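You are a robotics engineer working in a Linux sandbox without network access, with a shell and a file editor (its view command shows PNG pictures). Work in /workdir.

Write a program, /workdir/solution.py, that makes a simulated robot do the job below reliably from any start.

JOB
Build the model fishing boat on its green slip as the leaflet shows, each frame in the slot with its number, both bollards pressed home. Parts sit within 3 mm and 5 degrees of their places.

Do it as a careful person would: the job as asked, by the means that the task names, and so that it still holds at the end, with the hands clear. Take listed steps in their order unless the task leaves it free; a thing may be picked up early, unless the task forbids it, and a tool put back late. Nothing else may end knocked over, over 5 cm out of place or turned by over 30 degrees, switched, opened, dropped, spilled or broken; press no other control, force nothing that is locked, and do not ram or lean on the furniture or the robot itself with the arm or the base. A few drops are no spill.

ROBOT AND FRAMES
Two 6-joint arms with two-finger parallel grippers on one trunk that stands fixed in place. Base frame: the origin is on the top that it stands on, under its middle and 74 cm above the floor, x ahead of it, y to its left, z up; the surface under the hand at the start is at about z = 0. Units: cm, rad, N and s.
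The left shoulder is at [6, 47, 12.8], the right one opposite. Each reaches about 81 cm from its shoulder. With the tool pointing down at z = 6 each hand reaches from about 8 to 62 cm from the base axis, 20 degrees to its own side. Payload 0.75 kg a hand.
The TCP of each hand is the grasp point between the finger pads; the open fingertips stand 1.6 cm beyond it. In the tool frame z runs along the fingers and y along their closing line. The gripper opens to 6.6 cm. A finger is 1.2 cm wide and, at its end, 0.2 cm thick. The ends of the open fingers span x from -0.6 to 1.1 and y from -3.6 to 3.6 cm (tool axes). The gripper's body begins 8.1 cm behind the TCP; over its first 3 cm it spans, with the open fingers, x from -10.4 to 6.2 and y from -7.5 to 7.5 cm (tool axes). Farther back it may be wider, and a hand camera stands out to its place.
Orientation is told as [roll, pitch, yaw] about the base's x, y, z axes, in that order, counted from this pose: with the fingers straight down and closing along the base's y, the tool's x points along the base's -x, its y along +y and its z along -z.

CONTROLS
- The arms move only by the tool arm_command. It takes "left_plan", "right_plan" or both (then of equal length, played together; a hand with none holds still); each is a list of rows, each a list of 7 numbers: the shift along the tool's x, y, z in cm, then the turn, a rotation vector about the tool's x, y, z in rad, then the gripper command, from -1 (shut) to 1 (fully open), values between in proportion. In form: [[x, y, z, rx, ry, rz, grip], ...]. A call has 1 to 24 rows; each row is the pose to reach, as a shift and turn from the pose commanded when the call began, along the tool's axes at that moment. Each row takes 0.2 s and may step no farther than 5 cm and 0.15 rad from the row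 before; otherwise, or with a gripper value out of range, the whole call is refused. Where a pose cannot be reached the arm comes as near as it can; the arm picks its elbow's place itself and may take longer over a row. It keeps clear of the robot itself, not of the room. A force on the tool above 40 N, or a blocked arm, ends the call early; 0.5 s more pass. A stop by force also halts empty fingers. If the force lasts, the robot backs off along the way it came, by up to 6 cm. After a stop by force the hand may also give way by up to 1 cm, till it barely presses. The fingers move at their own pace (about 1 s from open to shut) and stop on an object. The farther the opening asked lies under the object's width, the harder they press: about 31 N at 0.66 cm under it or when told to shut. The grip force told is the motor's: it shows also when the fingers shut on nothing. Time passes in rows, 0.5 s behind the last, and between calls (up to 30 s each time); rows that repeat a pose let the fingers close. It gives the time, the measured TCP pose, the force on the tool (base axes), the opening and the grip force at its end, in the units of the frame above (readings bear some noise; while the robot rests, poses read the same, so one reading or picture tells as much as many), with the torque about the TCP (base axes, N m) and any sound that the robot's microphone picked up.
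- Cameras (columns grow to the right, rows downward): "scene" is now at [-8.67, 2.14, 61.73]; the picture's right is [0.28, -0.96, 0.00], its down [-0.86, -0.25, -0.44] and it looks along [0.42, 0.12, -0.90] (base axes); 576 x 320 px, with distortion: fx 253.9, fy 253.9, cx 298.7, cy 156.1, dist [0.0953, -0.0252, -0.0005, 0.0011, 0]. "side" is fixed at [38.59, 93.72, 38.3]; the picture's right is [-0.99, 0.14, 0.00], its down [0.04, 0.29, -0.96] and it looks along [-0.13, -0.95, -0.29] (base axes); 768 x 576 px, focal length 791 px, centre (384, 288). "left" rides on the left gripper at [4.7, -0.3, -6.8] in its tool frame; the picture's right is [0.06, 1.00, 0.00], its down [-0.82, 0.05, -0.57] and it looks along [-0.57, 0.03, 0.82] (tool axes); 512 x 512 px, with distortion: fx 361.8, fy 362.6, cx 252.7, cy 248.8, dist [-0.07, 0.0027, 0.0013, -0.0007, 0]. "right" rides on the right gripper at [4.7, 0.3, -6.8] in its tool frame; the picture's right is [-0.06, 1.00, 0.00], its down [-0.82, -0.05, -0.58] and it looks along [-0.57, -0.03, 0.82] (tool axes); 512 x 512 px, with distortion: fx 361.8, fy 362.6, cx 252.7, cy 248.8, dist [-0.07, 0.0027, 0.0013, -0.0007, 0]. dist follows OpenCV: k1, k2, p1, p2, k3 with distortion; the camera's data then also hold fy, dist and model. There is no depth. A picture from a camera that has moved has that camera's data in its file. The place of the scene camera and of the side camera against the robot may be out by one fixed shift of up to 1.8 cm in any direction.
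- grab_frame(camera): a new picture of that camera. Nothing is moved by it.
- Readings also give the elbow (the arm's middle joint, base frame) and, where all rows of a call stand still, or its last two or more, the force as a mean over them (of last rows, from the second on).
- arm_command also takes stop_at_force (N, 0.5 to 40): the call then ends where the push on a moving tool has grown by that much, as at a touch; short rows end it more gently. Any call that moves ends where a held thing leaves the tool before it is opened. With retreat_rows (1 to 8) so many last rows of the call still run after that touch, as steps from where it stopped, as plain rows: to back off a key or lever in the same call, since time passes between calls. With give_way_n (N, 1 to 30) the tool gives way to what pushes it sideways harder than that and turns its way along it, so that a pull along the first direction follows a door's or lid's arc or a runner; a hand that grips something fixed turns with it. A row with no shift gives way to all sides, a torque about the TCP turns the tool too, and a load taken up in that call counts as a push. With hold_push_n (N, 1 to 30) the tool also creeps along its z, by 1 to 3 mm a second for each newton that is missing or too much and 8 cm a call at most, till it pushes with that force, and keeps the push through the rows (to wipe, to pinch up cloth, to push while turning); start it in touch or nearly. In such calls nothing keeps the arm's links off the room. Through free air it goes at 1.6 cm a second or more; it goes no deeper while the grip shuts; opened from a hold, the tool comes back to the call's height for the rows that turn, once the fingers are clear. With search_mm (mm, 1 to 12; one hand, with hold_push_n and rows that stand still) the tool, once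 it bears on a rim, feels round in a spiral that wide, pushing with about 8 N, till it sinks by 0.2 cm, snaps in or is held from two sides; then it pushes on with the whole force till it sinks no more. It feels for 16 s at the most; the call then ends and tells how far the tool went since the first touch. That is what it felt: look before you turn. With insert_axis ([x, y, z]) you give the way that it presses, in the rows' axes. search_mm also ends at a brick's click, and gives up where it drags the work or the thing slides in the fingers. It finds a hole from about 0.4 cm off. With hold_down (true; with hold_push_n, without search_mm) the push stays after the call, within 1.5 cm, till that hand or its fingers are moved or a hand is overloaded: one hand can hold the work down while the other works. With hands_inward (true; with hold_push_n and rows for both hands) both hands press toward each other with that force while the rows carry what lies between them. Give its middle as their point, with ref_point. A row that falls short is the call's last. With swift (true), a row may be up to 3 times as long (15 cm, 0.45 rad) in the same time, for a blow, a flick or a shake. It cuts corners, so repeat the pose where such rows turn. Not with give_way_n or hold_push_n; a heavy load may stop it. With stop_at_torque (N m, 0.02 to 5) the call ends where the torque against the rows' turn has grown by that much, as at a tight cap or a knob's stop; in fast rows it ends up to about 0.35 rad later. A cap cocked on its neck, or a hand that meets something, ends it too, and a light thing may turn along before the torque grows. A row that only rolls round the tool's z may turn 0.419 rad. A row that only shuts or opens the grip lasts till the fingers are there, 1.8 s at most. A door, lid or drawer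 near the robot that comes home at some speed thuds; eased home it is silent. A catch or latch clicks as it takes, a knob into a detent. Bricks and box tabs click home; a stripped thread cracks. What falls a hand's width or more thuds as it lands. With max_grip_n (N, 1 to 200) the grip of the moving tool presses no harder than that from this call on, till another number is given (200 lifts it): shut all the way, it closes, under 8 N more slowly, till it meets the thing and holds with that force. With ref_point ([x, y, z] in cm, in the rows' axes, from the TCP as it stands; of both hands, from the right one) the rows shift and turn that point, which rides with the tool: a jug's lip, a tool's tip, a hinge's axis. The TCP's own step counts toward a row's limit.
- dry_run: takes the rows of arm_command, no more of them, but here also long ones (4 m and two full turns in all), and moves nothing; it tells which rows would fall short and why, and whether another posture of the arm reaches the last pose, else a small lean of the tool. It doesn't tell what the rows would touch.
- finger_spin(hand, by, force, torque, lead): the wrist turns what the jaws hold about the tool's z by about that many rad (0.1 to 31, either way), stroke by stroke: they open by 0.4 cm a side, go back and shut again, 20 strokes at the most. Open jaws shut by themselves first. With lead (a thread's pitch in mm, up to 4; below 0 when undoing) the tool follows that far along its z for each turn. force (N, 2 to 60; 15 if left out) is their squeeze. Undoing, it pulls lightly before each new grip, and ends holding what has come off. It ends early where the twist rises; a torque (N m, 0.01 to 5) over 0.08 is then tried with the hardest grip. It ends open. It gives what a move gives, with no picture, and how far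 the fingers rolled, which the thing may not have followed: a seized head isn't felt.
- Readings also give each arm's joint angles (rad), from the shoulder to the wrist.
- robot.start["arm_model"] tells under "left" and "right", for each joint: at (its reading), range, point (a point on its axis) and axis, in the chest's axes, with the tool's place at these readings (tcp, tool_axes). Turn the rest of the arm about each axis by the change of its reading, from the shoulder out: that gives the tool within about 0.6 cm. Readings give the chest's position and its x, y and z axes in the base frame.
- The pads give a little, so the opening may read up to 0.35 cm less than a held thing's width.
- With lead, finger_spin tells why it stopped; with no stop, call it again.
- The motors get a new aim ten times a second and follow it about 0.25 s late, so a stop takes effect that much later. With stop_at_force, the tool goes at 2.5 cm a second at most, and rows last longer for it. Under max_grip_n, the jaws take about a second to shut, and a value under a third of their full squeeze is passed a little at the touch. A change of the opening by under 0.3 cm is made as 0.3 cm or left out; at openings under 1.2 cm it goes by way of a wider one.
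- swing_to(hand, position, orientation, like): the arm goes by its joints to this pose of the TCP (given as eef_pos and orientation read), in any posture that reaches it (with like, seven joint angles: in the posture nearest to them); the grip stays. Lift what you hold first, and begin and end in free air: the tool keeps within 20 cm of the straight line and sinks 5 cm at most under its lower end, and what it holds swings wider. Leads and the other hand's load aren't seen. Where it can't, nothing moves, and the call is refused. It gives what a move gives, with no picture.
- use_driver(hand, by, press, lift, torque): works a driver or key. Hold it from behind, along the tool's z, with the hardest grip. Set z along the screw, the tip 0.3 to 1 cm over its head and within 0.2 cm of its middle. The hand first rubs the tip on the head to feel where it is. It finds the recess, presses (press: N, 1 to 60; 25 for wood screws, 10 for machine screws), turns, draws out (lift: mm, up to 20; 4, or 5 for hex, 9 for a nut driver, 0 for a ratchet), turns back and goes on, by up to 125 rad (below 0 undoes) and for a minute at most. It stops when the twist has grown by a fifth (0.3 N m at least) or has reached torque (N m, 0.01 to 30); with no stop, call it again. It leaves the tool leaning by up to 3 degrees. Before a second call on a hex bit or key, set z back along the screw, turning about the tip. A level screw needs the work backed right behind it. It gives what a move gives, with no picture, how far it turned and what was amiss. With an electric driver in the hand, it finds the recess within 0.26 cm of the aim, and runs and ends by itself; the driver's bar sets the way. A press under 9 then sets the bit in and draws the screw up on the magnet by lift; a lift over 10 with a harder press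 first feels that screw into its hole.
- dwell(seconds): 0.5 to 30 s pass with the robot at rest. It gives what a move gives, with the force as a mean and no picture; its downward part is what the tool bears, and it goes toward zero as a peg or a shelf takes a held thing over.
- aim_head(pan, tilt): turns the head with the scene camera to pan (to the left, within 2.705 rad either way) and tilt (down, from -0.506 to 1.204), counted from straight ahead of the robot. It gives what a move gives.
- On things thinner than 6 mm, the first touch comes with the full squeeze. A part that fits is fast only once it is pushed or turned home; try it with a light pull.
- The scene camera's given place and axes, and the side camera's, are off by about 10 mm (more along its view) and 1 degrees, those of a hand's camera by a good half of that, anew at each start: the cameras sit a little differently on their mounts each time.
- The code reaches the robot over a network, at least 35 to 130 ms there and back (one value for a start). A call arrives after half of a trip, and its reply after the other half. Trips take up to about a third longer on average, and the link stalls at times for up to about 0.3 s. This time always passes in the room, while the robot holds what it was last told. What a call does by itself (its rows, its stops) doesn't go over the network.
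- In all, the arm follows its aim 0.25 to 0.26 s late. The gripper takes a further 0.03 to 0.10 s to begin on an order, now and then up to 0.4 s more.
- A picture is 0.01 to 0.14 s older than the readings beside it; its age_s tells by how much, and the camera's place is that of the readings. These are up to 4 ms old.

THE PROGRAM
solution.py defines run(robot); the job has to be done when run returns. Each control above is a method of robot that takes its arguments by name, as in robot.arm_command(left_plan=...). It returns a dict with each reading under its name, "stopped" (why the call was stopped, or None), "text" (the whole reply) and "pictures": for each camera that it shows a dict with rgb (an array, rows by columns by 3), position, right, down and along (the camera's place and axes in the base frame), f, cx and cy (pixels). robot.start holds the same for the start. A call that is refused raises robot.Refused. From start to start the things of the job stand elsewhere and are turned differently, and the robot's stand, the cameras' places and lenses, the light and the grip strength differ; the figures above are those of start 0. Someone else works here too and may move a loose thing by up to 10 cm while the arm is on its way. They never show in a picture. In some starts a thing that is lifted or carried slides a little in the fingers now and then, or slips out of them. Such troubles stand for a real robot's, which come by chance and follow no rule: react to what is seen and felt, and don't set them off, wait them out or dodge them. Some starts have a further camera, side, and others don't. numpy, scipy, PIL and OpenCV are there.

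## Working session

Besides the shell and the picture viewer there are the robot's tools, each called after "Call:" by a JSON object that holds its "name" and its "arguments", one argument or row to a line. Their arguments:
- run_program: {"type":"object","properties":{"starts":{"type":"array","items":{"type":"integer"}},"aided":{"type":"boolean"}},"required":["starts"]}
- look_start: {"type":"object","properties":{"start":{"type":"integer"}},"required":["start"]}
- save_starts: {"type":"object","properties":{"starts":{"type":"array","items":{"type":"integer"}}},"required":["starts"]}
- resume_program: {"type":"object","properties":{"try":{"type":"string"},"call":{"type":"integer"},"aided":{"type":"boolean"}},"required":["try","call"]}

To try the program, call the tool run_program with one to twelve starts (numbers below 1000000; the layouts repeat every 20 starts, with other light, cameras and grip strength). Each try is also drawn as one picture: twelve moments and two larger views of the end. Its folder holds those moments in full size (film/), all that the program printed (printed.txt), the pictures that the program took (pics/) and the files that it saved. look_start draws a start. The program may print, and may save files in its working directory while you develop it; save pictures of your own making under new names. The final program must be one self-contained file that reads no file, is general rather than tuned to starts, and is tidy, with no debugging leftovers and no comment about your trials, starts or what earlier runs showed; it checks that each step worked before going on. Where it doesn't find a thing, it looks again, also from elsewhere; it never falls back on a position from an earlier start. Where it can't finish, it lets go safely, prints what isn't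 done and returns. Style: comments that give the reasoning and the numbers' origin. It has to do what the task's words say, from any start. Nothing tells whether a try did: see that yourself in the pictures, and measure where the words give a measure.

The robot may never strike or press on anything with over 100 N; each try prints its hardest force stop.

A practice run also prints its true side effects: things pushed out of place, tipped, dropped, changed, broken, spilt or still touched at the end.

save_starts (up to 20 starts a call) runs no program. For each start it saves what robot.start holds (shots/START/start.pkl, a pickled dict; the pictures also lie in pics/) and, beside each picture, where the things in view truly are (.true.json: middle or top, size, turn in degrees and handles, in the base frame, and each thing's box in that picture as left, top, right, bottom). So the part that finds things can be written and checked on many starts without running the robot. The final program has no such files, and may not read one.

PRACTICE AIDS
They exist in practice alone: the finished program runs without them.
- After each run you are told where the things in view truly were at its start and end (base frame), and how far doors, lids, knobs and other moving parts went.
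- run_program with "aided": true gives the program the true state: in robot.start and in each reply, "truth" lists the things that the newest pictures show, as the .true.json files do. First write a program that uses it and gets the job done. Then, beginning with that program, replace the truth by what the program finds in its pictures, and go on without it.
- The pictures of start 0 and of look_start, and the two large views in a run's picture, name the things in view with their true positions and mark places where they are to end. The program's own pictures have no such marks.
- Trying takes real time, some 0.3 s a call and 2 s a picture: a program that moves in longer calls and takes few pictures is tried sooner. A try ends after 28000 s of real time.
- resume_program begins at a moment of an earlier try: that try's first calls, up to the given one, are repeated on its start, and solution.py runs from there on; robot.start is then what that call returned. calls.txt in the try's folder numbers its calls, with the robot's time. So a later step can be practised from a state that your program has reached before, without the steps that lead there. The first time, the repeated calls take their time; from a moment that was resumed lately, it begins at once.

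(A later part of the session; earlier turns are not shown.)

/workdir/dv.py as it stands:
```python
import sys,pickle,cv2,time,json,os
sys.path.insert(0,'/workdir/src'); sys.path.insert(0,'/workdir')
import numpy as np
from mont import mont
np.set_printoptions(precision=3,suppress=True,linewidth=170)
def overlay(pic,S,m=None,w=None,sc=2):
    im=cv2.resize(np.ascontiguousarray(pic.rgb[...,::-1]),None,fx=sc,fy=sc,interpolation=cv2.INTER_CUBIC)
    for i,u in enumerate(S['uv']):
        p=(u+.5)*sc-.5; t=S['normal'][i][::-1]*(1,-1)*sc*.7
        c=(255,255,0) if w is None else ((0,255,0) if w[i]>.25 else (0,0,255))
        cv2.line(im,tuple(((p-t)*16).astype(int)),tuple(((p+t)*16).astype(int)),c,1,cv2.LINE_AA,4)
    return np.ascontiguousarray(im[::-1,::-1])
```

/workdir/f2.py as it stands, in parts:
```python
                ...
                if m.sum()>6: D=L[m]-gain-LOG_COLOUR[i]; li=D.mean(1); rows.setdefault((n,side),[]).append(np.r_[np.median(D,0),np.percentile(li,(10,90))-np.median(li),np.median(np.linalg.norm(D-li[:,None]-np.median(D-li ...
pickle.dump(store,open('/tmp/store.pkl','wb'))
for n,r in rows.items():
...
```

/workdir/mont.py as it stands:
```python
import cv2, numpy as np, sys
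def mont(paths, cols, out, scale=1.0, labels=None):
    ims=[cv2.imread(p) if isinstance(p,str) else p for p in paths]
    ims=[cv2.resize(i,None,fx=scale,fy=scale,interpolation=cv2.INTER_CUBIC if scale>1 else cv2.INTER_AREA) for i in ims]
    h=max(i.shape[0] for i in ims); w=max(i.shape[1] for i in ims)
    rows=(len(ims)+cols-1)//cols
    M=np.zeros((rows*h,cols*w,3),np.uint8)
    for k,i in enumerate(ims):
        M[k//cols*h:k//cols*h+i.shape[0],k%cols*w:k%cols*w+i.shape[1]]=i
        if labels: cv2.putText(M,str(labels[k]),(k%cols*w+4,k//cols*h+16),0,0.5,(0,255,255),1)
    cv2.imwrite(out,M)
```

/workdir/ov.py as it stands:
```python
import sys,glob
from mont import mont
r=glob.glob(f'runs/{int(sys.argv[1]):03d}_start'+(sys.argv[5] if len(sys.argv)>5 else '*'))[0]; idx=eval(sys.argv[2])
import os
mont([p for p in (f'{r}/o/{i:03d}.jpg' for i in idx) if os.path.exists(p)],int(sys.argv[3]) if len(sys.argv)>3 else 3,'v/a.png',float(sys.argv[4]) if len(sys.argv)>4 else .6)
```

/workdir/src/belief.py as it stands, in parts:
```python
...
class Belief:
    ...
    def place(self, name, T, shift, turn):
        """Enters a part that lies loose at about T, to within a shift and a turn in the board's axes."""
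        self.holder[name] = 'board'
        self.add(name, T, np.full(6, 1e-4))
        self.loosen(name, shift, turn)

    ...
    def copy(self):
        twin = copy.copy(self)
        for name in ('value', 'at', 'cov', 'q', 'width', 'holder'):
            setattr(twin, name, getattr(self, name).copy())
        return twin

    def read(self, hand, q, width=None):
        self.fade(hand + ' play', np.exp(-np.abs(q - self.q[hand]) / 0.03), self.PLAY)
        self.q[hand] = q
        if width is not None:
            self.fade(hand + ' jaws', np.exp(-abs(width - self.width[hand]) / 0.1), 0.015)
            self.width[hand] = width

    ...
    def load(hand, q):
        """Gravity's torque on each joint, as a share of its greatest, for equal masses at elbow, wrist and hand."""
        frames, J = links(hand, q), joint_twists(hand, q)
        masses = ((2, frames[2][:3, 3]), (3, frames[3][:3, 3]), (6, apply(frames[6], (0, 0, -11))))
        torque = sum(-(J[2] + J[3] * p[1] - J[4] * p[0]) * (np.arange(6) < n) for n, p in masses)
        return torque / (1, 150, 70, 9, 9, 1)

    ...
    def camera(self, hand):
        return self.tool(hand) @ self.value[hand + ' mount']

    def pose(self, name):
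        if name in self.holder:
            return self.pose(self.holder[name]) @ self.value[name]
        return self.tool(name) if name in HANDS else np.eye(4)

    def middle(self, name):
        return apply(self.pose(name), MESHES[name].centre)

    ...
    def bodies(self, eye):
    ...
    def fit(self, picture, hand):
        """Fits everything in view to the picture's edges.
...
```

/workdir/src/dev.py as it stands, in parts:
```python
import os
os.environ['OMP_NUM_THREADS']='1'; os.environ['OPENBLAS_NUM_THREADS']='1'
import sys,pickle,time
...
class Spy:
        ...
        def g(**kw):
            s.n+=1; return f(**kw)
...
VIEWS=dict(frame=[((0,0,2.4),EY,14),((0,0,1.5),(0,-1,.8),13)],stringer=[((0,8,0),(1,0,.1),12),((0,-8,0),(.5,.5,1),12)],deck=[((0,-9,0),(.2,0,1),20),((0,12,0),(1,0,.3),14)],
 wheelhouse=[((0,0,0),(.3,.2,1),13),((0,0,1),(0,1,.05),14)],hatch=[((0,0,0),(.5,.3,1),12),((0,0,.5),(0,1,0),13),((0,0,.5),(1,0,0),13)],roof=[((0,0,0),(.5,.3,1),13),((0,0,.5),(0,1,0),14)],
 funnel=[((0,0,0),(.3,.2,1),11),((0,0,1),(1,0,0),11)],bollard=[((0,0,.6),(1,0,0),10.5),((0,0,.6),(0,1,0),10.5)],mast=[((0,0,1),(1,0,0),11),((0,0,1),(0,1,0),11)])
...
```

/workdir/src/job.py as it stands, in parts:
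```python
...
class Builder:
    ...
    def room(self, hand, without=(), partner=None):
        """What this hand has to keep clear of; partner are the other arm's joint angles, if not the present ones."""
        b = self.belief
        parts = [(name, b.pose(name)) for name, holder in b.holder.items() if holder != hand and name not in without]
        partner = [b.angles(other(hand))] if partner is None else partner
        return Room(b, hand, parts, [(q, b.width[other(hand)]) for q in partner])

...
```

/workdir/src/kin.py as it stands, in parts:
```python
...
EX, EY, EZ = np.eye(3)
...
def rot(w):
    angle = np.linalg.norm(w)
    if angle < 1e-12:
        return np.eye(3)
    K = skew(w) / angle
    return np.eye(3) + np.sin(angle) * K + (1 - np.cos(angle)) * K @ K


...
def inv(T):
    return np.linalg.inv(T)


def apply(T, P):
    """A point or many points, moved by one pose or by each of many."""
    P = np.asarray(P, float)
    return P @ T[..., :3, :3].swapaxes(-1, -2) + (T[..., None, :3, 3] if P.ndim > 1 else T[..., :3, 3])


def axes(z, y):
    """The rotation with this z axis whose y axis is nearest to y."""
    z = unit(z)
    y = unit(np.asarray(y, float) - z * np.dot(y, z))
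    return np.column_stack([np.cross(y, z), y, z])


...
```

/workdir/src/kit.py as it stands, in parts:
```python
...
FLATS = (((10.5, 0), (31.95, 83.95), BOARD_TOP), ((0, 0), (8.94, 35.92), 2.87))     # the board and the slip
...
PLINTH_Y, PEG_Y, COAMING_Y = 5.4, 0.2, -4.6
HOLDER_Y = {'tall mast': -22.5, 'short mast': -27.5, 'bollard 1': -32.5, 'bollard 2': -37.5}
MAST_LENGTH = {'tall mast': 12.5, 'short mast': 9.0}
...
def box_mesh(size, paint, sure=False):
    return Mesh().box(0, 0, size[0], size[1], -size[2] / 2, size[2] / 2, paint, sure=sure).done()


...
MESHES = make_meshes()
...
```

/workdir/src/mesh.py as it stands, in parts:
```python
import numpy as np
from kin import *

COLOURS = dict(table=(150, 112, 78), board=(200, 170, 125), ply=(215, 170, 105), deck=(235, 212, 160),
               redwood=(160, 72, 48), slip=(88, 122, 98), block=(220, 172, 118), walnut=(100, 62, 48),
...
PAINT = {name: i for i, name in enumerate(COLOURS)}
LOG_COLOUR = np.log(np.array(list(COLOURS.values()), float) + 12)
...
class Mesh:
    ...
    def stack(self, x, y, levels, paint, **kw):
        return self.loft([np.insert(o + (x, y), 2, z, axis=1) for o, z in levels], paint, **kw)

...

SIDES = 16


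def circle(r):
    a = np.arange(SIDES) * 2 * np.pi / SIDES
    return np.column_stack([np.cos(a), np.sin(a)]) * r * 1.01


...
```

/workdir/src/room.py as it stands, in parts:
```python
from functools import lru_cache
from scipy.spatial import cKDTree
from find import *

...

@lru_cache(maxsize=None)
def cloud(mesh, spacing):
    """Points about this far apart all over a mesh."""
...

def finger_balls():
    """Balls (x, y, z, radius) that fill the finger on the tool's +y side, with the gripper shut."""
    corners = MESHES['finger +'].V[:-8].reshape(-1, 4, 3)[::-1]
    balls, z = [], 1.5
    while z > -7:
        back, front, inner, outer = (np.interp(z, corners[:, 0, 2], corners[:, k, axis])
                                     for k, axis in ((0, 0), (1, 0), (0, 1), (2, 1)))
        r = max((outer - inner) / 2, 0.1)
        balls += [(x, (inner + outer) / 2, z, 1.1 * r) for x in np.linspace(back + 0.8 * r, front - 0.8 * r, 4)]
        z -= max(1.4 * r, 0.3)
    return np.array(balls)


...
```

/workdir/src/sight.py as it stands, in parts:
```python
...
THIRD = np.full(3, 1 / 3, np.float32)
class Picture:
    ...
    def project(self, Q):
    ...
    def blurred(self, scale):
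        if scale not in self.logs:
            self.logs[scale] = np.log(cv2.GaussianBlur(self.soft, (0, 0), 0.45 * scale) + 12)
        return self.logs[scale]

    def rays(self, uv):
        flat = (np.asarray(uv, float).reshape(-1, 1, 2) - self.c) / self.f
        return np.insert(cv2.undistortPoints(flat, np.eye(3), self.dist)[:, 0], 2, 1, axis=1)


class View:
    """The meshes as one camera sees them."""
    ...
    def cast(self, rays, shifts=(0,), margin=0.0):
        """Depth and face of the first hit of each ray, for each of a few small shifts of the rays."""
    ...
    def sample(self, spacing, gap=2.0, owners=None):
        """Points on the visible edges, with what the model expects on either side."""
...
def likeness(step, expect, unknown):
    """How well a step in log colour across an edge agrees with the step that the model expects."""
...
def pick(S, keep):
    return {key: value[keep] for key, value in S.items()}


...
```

```bash
cd /workdir && python - <<'E'
s=open('src/mesh.py').read()
a=s.index('COLOURS = '); b=s.index('PAINT = ')
s=s[:a]+'''COLOURS = dict(table=(148, 116, 80), board=(200, 170, 125), ply=(225, 182, 118), deck=(250, 225, 168),
               redwood=(200, 108, 72), slip=(128, 148, 120), block=(245, 195, 135), walnut=(110, 76, 56),
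               white=(248, 235, 213), glass=(56, 56, 54), roof=(209, 76, 63), hatch=(88, 125, 96),
               ochre=(205, 146, 46), black=(62, 59, 55), spar=(190, 135, 80), robot=(30, 27, 25), unknown=(0, 0, 0),
               **{'dot 1': (135, 65, 140), 'dot 2': (55, 105, 175), 'dot 3': (65, 140, 60), 'dot 4': (225, 190, 40),
                  'dot 5': (235, 120, 30), 'dot 6': (200, 45, 30)})
'''+s[b:]
open('src/mesh.py','w').write(s)
s=open('src/room.py').read()
a=s.index('@lru_cache(maxsize=None)\ndef cloud'); b=s.index('def finger_balls')
cl=s[a:b]; s=s[:a]+s[b:]; s=s.replace('from functools import lru_cache\n','')
open('src/room.py','w').write(s)
s=open('src/mesh.py').read()
s=s.replace('import numpy as np\n','from functools import lru_cache\nimport numpy as np\n').replace('SIDES = 16\n',cl+'SIDES = 16\n')
open('src/mesh.py','w').write(s)
E
cat > src/find.py <<'E'
from belief import *

# ---- Finding parts that may lie anywhere ----

CELL, SPAN, WAYS = 0.2, 24, 16        # the ground's grid (cm), its half width, and the number of edge directions
LEVEL = 0.5                           # edges are taken to lie at a multiple of this height
SHADE = np.float32([0.925, 0.985, 1.09])      # in the shade, blue falls off more than red


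def kind(name):
    return name.rstrip(' 123456').split()[-1]


def is_round(name):
    return kind(name) in ('funnel', 'bollard', 'mast')


def resting(name):
    """The poses in which a part can lie on level ground at the origin, but for a turn about the vertical."""
    ups = dict(keel=(EX, -EX), frame=(EY,), stringer=(EZ,), deck=(EZ, -EZ), wheelhouse=(EZ, -EZ, EX, EY), hatch=(EZ, -EZ),
               roof=(EZ, -EZ), funnel=(EZ, -EZ, EX), bollard=((1, 0, -0.12), -EZ), mast=(EX,))[kind(name)]
    mesh, places = MESHES[name], []
    for up in ups:
        R = axes(up, EX if up[1] else EY).T
        places.append(pose(-np.r_[(R @ mesh.centre)[:2], (mesh.V @ R[2]).min()], R))
    return places


def like_paint(logs, paint):
    """How much (0 to 1) log colours look like a paint in more or less light. Tints hold to about 0.04."""
    d = logs - LOG_COLOUR[paint].astype(np.float32)
    light = d @ THIRD
    tint = d - light[..., None] * SHADE
    return np.exp(-0.5 * ((tint * tint).sum(-1) / 0.09 ** 2 + (light / np.where(light > 0, 0.4, 1.2)) ** 2))


class Colours:
    """A picture's log colours as they would be in standard light, taken from the board and the table in it."""

    def __init__(self, picture, view):
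        pixels = np.stack(np.meshgrid(*(np.arange(2, n, 4) for n in picture.size)), -1)
        face = view.cast(picture.rays(pixels))[0][1].reshape(pixels.shape[:2])
        ground = [k for k, name in enumerate(view.names) if name in ('table', 'board')]
        bare = np.isin(view.tri_owner[face], ground) & (face >= 0)
        level = bare & (view.up[face] > 0.9)
        excess = (picture.blurred(1)[2::4, 2::4] - LOG_COLOUR[view.paint[face]])[level]
        self.logs = picture.blurred(1) - np.float32(np.median(excess, 0) if len(excess) > 200 else -0.15)
        self.bare = cv2.resize(cv2.erode(np.uint8(bare), np.ones((2, 2))), picture.size.tolist())

    def share(self, view, name):
        """How much the pixels that should show a part have its colours, and the share of the part that is in sight."""
        k = view.names.index(name)
        corners = view.picture.project(view.tris[view.tri_owner == k].reshape(-1, 3)).clip(0, view.picture.size - 1)
        pixels = np.stack(np.meshgrid(*np.linspace(corners.min(0), corners.max(0), 40).T), -1).astype(np.float32)
        face = view.cast(view.picture.rays(pixels))[0][1].reshape(40, 40)
        mine = (view.tri_owner[face] == k) & (face >= 0)
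        logs = cv2.remap(self.logs, pixels, None, cv2.INTER_LINEAR)
        return like_paint(logs[mine], view.paint[face[mine]]).mean() if mine.any() else 0


class Ground:
    """A picture laid flat on the ground, in which parts are sought by their colours and their outlines from above."""

    def __init__(self, belief, picture, hand):
        self.belief, self.picture, self.hand = belief, picture, hand
        self.camera = camera = belief.camera(hand)
        sight = camera[:3, :3] @ (0, -0.15, 1)
        centre = camera[:3, 3] - sight * camera[2, 3] / min(sight[2], -0.5)
        self.xy = centre[:2] + np.stack(np.meshgrid(*[np.arange(-SPAN, SPAN, CELL)] * 2, indexing='ij'), -1)
        self.floor = np.zeros(self.xy.shape[:2])
        for (x, y), size, top in FLATS:
            self.floor[(np.abs(self.xy - (x, y)) < np.array(size) / 2).all(-1)] = top
        self.colours = Colours(picture, View(picture, camera, belief.bodies(hand)))
        self.flats, self.maps = {}, {}

    def flat(self, level):
        """The colours that the cells have if they lie this high above the ground, their slopes, and which are in sight."""
        if level not in self.flats:
            Q = apply(inv(self.camera), np.dstack([self.xy, self.floor + level * LEVEL]))
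            uv = self.picture.project(Q).astype(np.float32)
            logs = cv2.remap(self.colours.logs, uv, None, cv2.INTER_LINEAR)
            seen = cv2.erode(cv2.remap(self.colours.bare, uv, None, cv2.INTER_NEAREST), np.ones((3, 3))) > 0
            self.flats[level] = logs, 3 * np.array(np.gradient(cv2.GaussianBlur(logs, (0, 0), 0.8), axis=(0, 1))), seen
        return self.flats[level]

    def edges(self, level, way, expect):
        """How much each cell looks like an edge at this height, facing this way, with this step in colour."""
        if (level, way, expect) not in self.maps:
            _, (dx, dy), seen = self.flat(level)
            c, s = np.float32([np.cos(way * 2 * np.pi / WAYS), np.sin(way * 2 * np.pi / WAYS)])
            want = np.float32(expect)
            across, along = likeness(c * dx + s * dy, want, False), np.abs((c * dy - s * dx) @ THIRD)
            score = (across / (across + along + 0.1 + 0.4 * np.linalg.norm(want))).astype(np.float32)
            self.maps[level, way, expect] = np.where(seen, score, np.float32(0.1))
        return self.maps[level, way, expect]

    def patches(self, level, paints):
        """How much more each cell looks like one of these paints than like bare wood."""
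        if (level, paints) not in self.maps:
            logs, _, seen = self.flat(level)
            mine, wood = (np.max([like_paint(logs, p) for p in ps], 0) for ps in (paints, (PAINT['table'], PAINT['board'])))
            self.maps[level, paints] = np.where(seen, mine / (mine + wood + 0.1), 0.1).astype(np.float32)
        return self.maps[level, paints]

    def outline(self, name, rest):
        """Points on a resting part's edges as seen from straight above, their directions and steps in colour."""
        mesh = MESHES[name]
        view = View(self.picture, pose((0, 0, 20 + 2 * mesh.radius), rot(EX * np.pi)),
                    [(name, mesh, rest), ('ground', box_mesh((200, 200, 1), 'board'), pose((0, 0, -0.5)))])
        S = view.sample(2, owners=[0])
        contrast = np.linalg.norm(S['expect'], axis=1)
        S = pick(S, contrast > min(0.4 * contrast.max(), 0.1))
        S = pick(S, slice(None, None, len(S['P']) // 50 + 1))
        # An edge is the same from either side, so all are taken from light to dark.
        sense = np.where(S['expect'].sum(1) > 0, -1, 1)[:, None]
        normal = S['normal'] * sense
        return S['P'], np.arctan2(-normal[:, 1], normal[:, 0]), list(map(tuple, (S['expect'] * sense * 4).round() / 4))

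    def mean(self, points, maps):
        """For each cell, the mean of the maps at these offsets from it."""
        n, pad = len(self.xy), int(np.abs(points[:, :2]).max() / CELL) + 2
        total = np.zeros((n + 2 * pad, n + 2 * pad), np.float32)
        for (i, j), one in zip(pad - np.round(points[:, :2] / CELL).astype(int), maps):
            total[i:i + n, j:j + n] += one
        return total[pad:-pad, pad:-pad] / len(points)

    def guesses(self, name):
        """The poses at which a part fits best, best first, each with its score."""
        found, mesh = [], MESHES[name]
        # Points inside a part show one of its paints from whichever side it is seen.
        inside = cloud(mesh, 0.3)
        inside = 0.85 * inside[::len(inside) // 30 + 1] + 0.15 * mesh.centre
        for rest in resting(name):
            P, facing, expect = self.outline(name, rest)
            body = apply(rest, inside)
            paints = tuple(np.unique(mesh.paint[mesh.N @ rest[2, :3] > (0.9 if name in ('roof', 'hatch') else -1)]))
            patches = [self.patches(level, paints) for level in np.round(body[:, 2] / LEVEL).astype(int)]
            upright = abs(rest[2, 2]) > 0.9
            whole = 0.01 if upright and is_round(name) else np.pi if upright and name not in ('keel', 'deck') else 2 * np.pi
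            levels = np.round(P[:, 2] / LEVEL).astype(int)
            best, turn = np.zeros(self.floor.shape), np.zeros(self.floor.shape)
            for yaw in np.arange(0, whole, min(1.5 * CELL / np.linalg.norm(P[:, :2], axis=1).max(), 0.2)):
                R = rot(EZ * yaw)
                ways = np.round((facing + yaw) * WAYS / (2 * np.pi)).astype(int) % WAYS
                score = self.mean(P @ R.T, map(self.edges, levels, ways, expect)) * self.mean(body @ R.T, patches)
                turn[score > best] = yaw
                best = np.maximum(best, score)
            for _ in range(3):
                i, j = np.unravel_index(best.argmax(), best.shape)
                found.append((best[i, j], pose((*self.xy[i, j], self.floor[i, j]), rot(EZ * turn[i, j])) @ rest))
                best[max(i - 6, 0):i + 7, max(j - 6, 0):j + 7] = 0
        self.maps = {}
        return sorted(found, key=lambda guess: -guess[0])

    def find(self, name):
        """The guess that holds up best when it is fitted to the picture: its merit (0 to 1) and its pose."""
        best, guesses = (0, None), self.guesses(name)
        for score, T in guesses[:4]:
            if score < max(0.07, 0.6 * guesses[0][0]):
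                break
            twin = self.belief.copy()
            twin.place(name, T, (0.3, 0.3, 0.3), (0.12, 0.12, 0.12))
            share, count = twin.fit(self.picture, self.hand).get(name, (0, 0))
            merit = count and share * self.colours.share(twin.view(self.picture, self.hand), name)
            print('     %s %.2f edge %.2f/%d merit %.2f' % (name, score, share, count, merit), T[2, :3].round(1), twin.middle(name).round(1))
            best = max(best, (merit, twin.pose(name)), key=lambda x: x[0])
        return best
E
cat > f1.py <<'E'
import os; os.environ['OMP_NUM_THREADS']='1'; os.environ['OPENBLAS_NUM_THREADS']='1'
from dv import *
from dev import *
import find
if os.environ.get('Q'): find.print=lambda *a:None
LOOSE=['wheelhouse','roof','hatch','funnel','bollard 1','bollard 2']
ims=[]
for k,i,d,h,b,tr in pickle.load(open('/tmp/store.pkl','rb')):
    if str(k) not in sys.argv[1:] or i<2: continue
    p=Picture(d); t=time.time(); im=p.rgb[...,::-1].copy(); out=[]; g=Ground(b,p,h)
    for n,c in zip(LOOSE,((255,255,255),(0,0,255),(0,255,0),(0,200,255),(255,0,255),(255,0,255))):
        s,T=g.find(n)
        if T is None: continue
        m=apply(T,MESHES[n].centre); out.append('%s %.2f %s'%(n[:4],s,'e%.1f'%np.linalg.norm(m-tr[n]) if n in tr else m.round(1)))
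        S=View(p,b.camera(h),[(n,MESHES[n],T)]).sample(3)
        for u in S['uv']: cv2.circle(im,tuple(u.round().astype(int)),0,c,1)
        if len(S['uv']): cv2.putText(im,'%.2f'%s,tuple(S['uv'].max(0).astype(int)),0,.45,c,1)
        if s>.35: b.place(n,T,.1,.03); g=Ground(b,p,h)
    print(k,i,'%.1fs'%(time.time()-t),' | '.join(out)); ims.append(im)
mont(ims,4,'v/a.png',.85)
E
Q=1 python f1.py 1 8 13
```

```text
1 2 5.5s whee 0.69 e0.0 | roof 0.81 e0.5 | hatc 0.74 e0.1 | funn 0.59 e0.2 | boll 0.47 [  0.  -32.4   1.6] | boll 0.06 [  0.4 -11.    3.7]
1 3 2.9s whee 0.61 e0.0 | funn 0.04 e42.6 | boll 0.22 [  0.1 -32.8   2. ] | boll 0.25 [  0.1 -32.9   2. ]
1 4 3.1s whee 0.81 e0.1 | hatc 0.14 e21.1 | funn 0.06 e38.6 | boll 0.57 [  0.1 -32.1   1.7] | boll 0.34 [ -9.4 -16.8   0.8]
1 5 2.6s whee 0.57 e0.1 | roof 0.14 e0.1 | hatc 0.64 e0.1 | funn 0.59 e0.9
8 2 2.6s whee 0.05 e47.2 | roof 0.41 e0.4 | hatc 0.83 e0.1 | funn 0.38 e0.1 | boll 0.31 [ -8.5 -25.9   1.1] | boll 0.30 [ -8.5 -25.9   1.1]
8 3 5.6s whee 0.14 e24.9 | roof 0.64 e0.7 | hatc 0.11 e25.4 | funn 0.00 e48.8 | boll 0.25 [ -8.8 -14.9   0.8] | boll 0.25 [ -8.8 -14.9   0.8]
8 4 4.0s whee 0.71 e0.0 | roof 0.51 e0.5 | hatc 0.70 e0.0 | funn 0.03 e6.8 | boll 0.23 [  0.3 -10.5   3.7] | boll 0.24 [  0.3 -10.5   3.7]
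8 5 2.8s whee 0.05 e56.8 | hatc 0.60 e0.3 | funn 0.26 e0.1 | boll 0.51 [ -8.6 -25.5   0.8] | boll 0.29 [ 15.  -48.8   0.6]
13 2 4.9s whee 0.42 e0.3 | roof 0.14 e0.6 | hatc 0.41 e0.1 | funn 0.33 e0.1 | boll 0.26 [ 25.3 -47.5   0.8] | boll 0.30 [ 25.3 -47.5   0.8]
13 3 4.1s whee 0.62 e0.1 | hatc 0.53 e0.1 | funn 0.01 e39.2 | boll 0.14 [ 30.6 -21.2   0.8] | boll 0.14 [ 30.5 -21.2   0.8]
13 4 3.2s whee 0.11 e21.5 | roof 0.72 e0.4 | hatc 0.86 e0.2 | funn 0.01 e51.5 | boll 0.31 [ -7.2 -20.7   0.8] | boll 0.31 [ -7.2 -20.7   0.8]
13 5 3.7s whee 0.21 e1.6 | roof 0.61 e0.7 | hatc 0.76 e0.1 | funn 0.07 e37.8 | boll 0.20 [-15.4 -54.1   1.1] | boll 0.17 [-15.2 -53.9   0.8]
```

View /workdir/v/a.png

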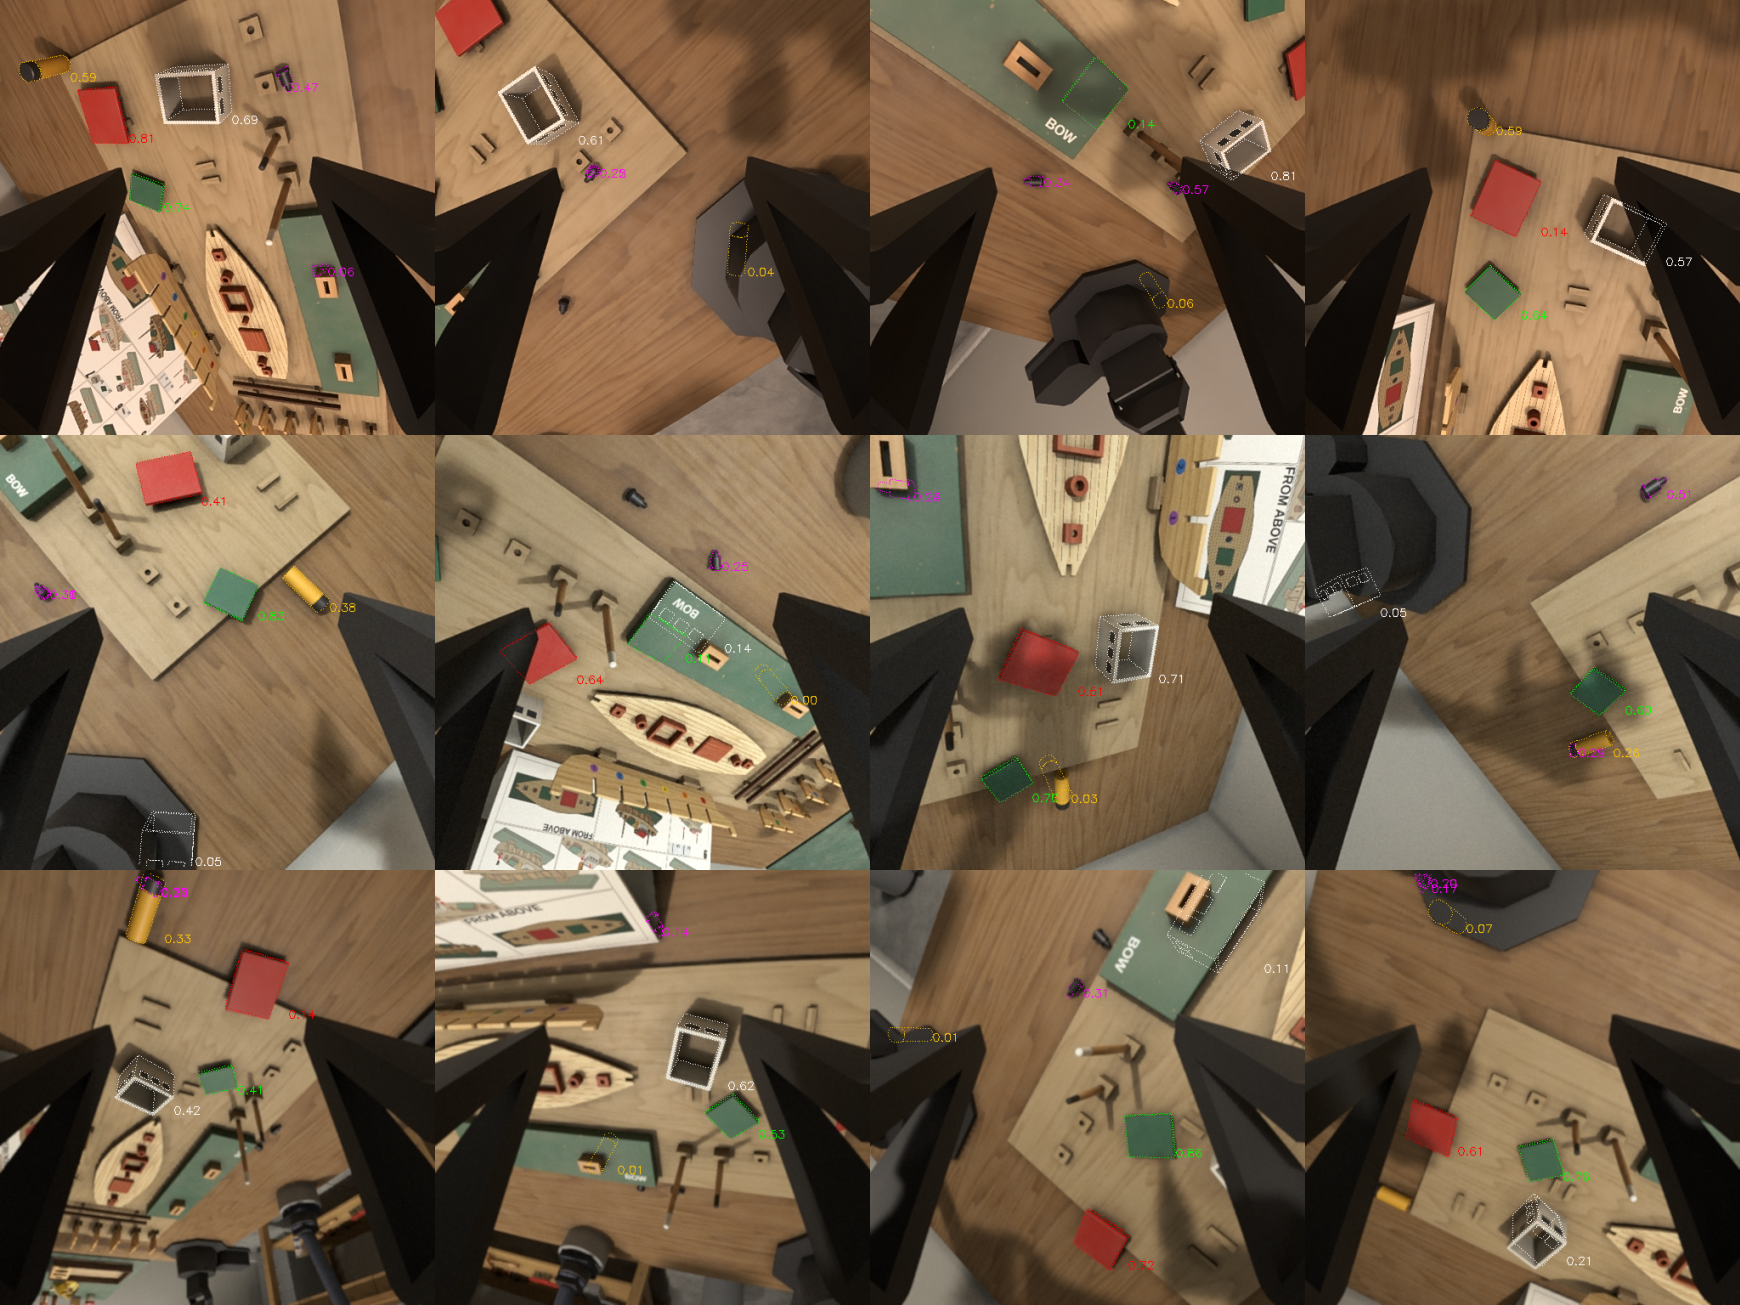

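```bash
cd /workdir && grep -h '^  \[' runs/017_start*/printed.txt | grep finger; python ov.py 17 "[0,1,2,3]" 2 .8 18
```

```text
  [3 r ] jump 0.6 right finger +:0.32/136
  [4 r ] jump 0.5 deck:0.39/23 right finger -:0.55/131
  [0 r ] jump 20.0 right finger -:0.11/99
  [1 r ] jump 5.1 right finger -:0.02/123
  [2 r ] jump 3.8 right finger -:0.10/125
  [3 r ] jump 3.1 right finger -:0.05/125
```

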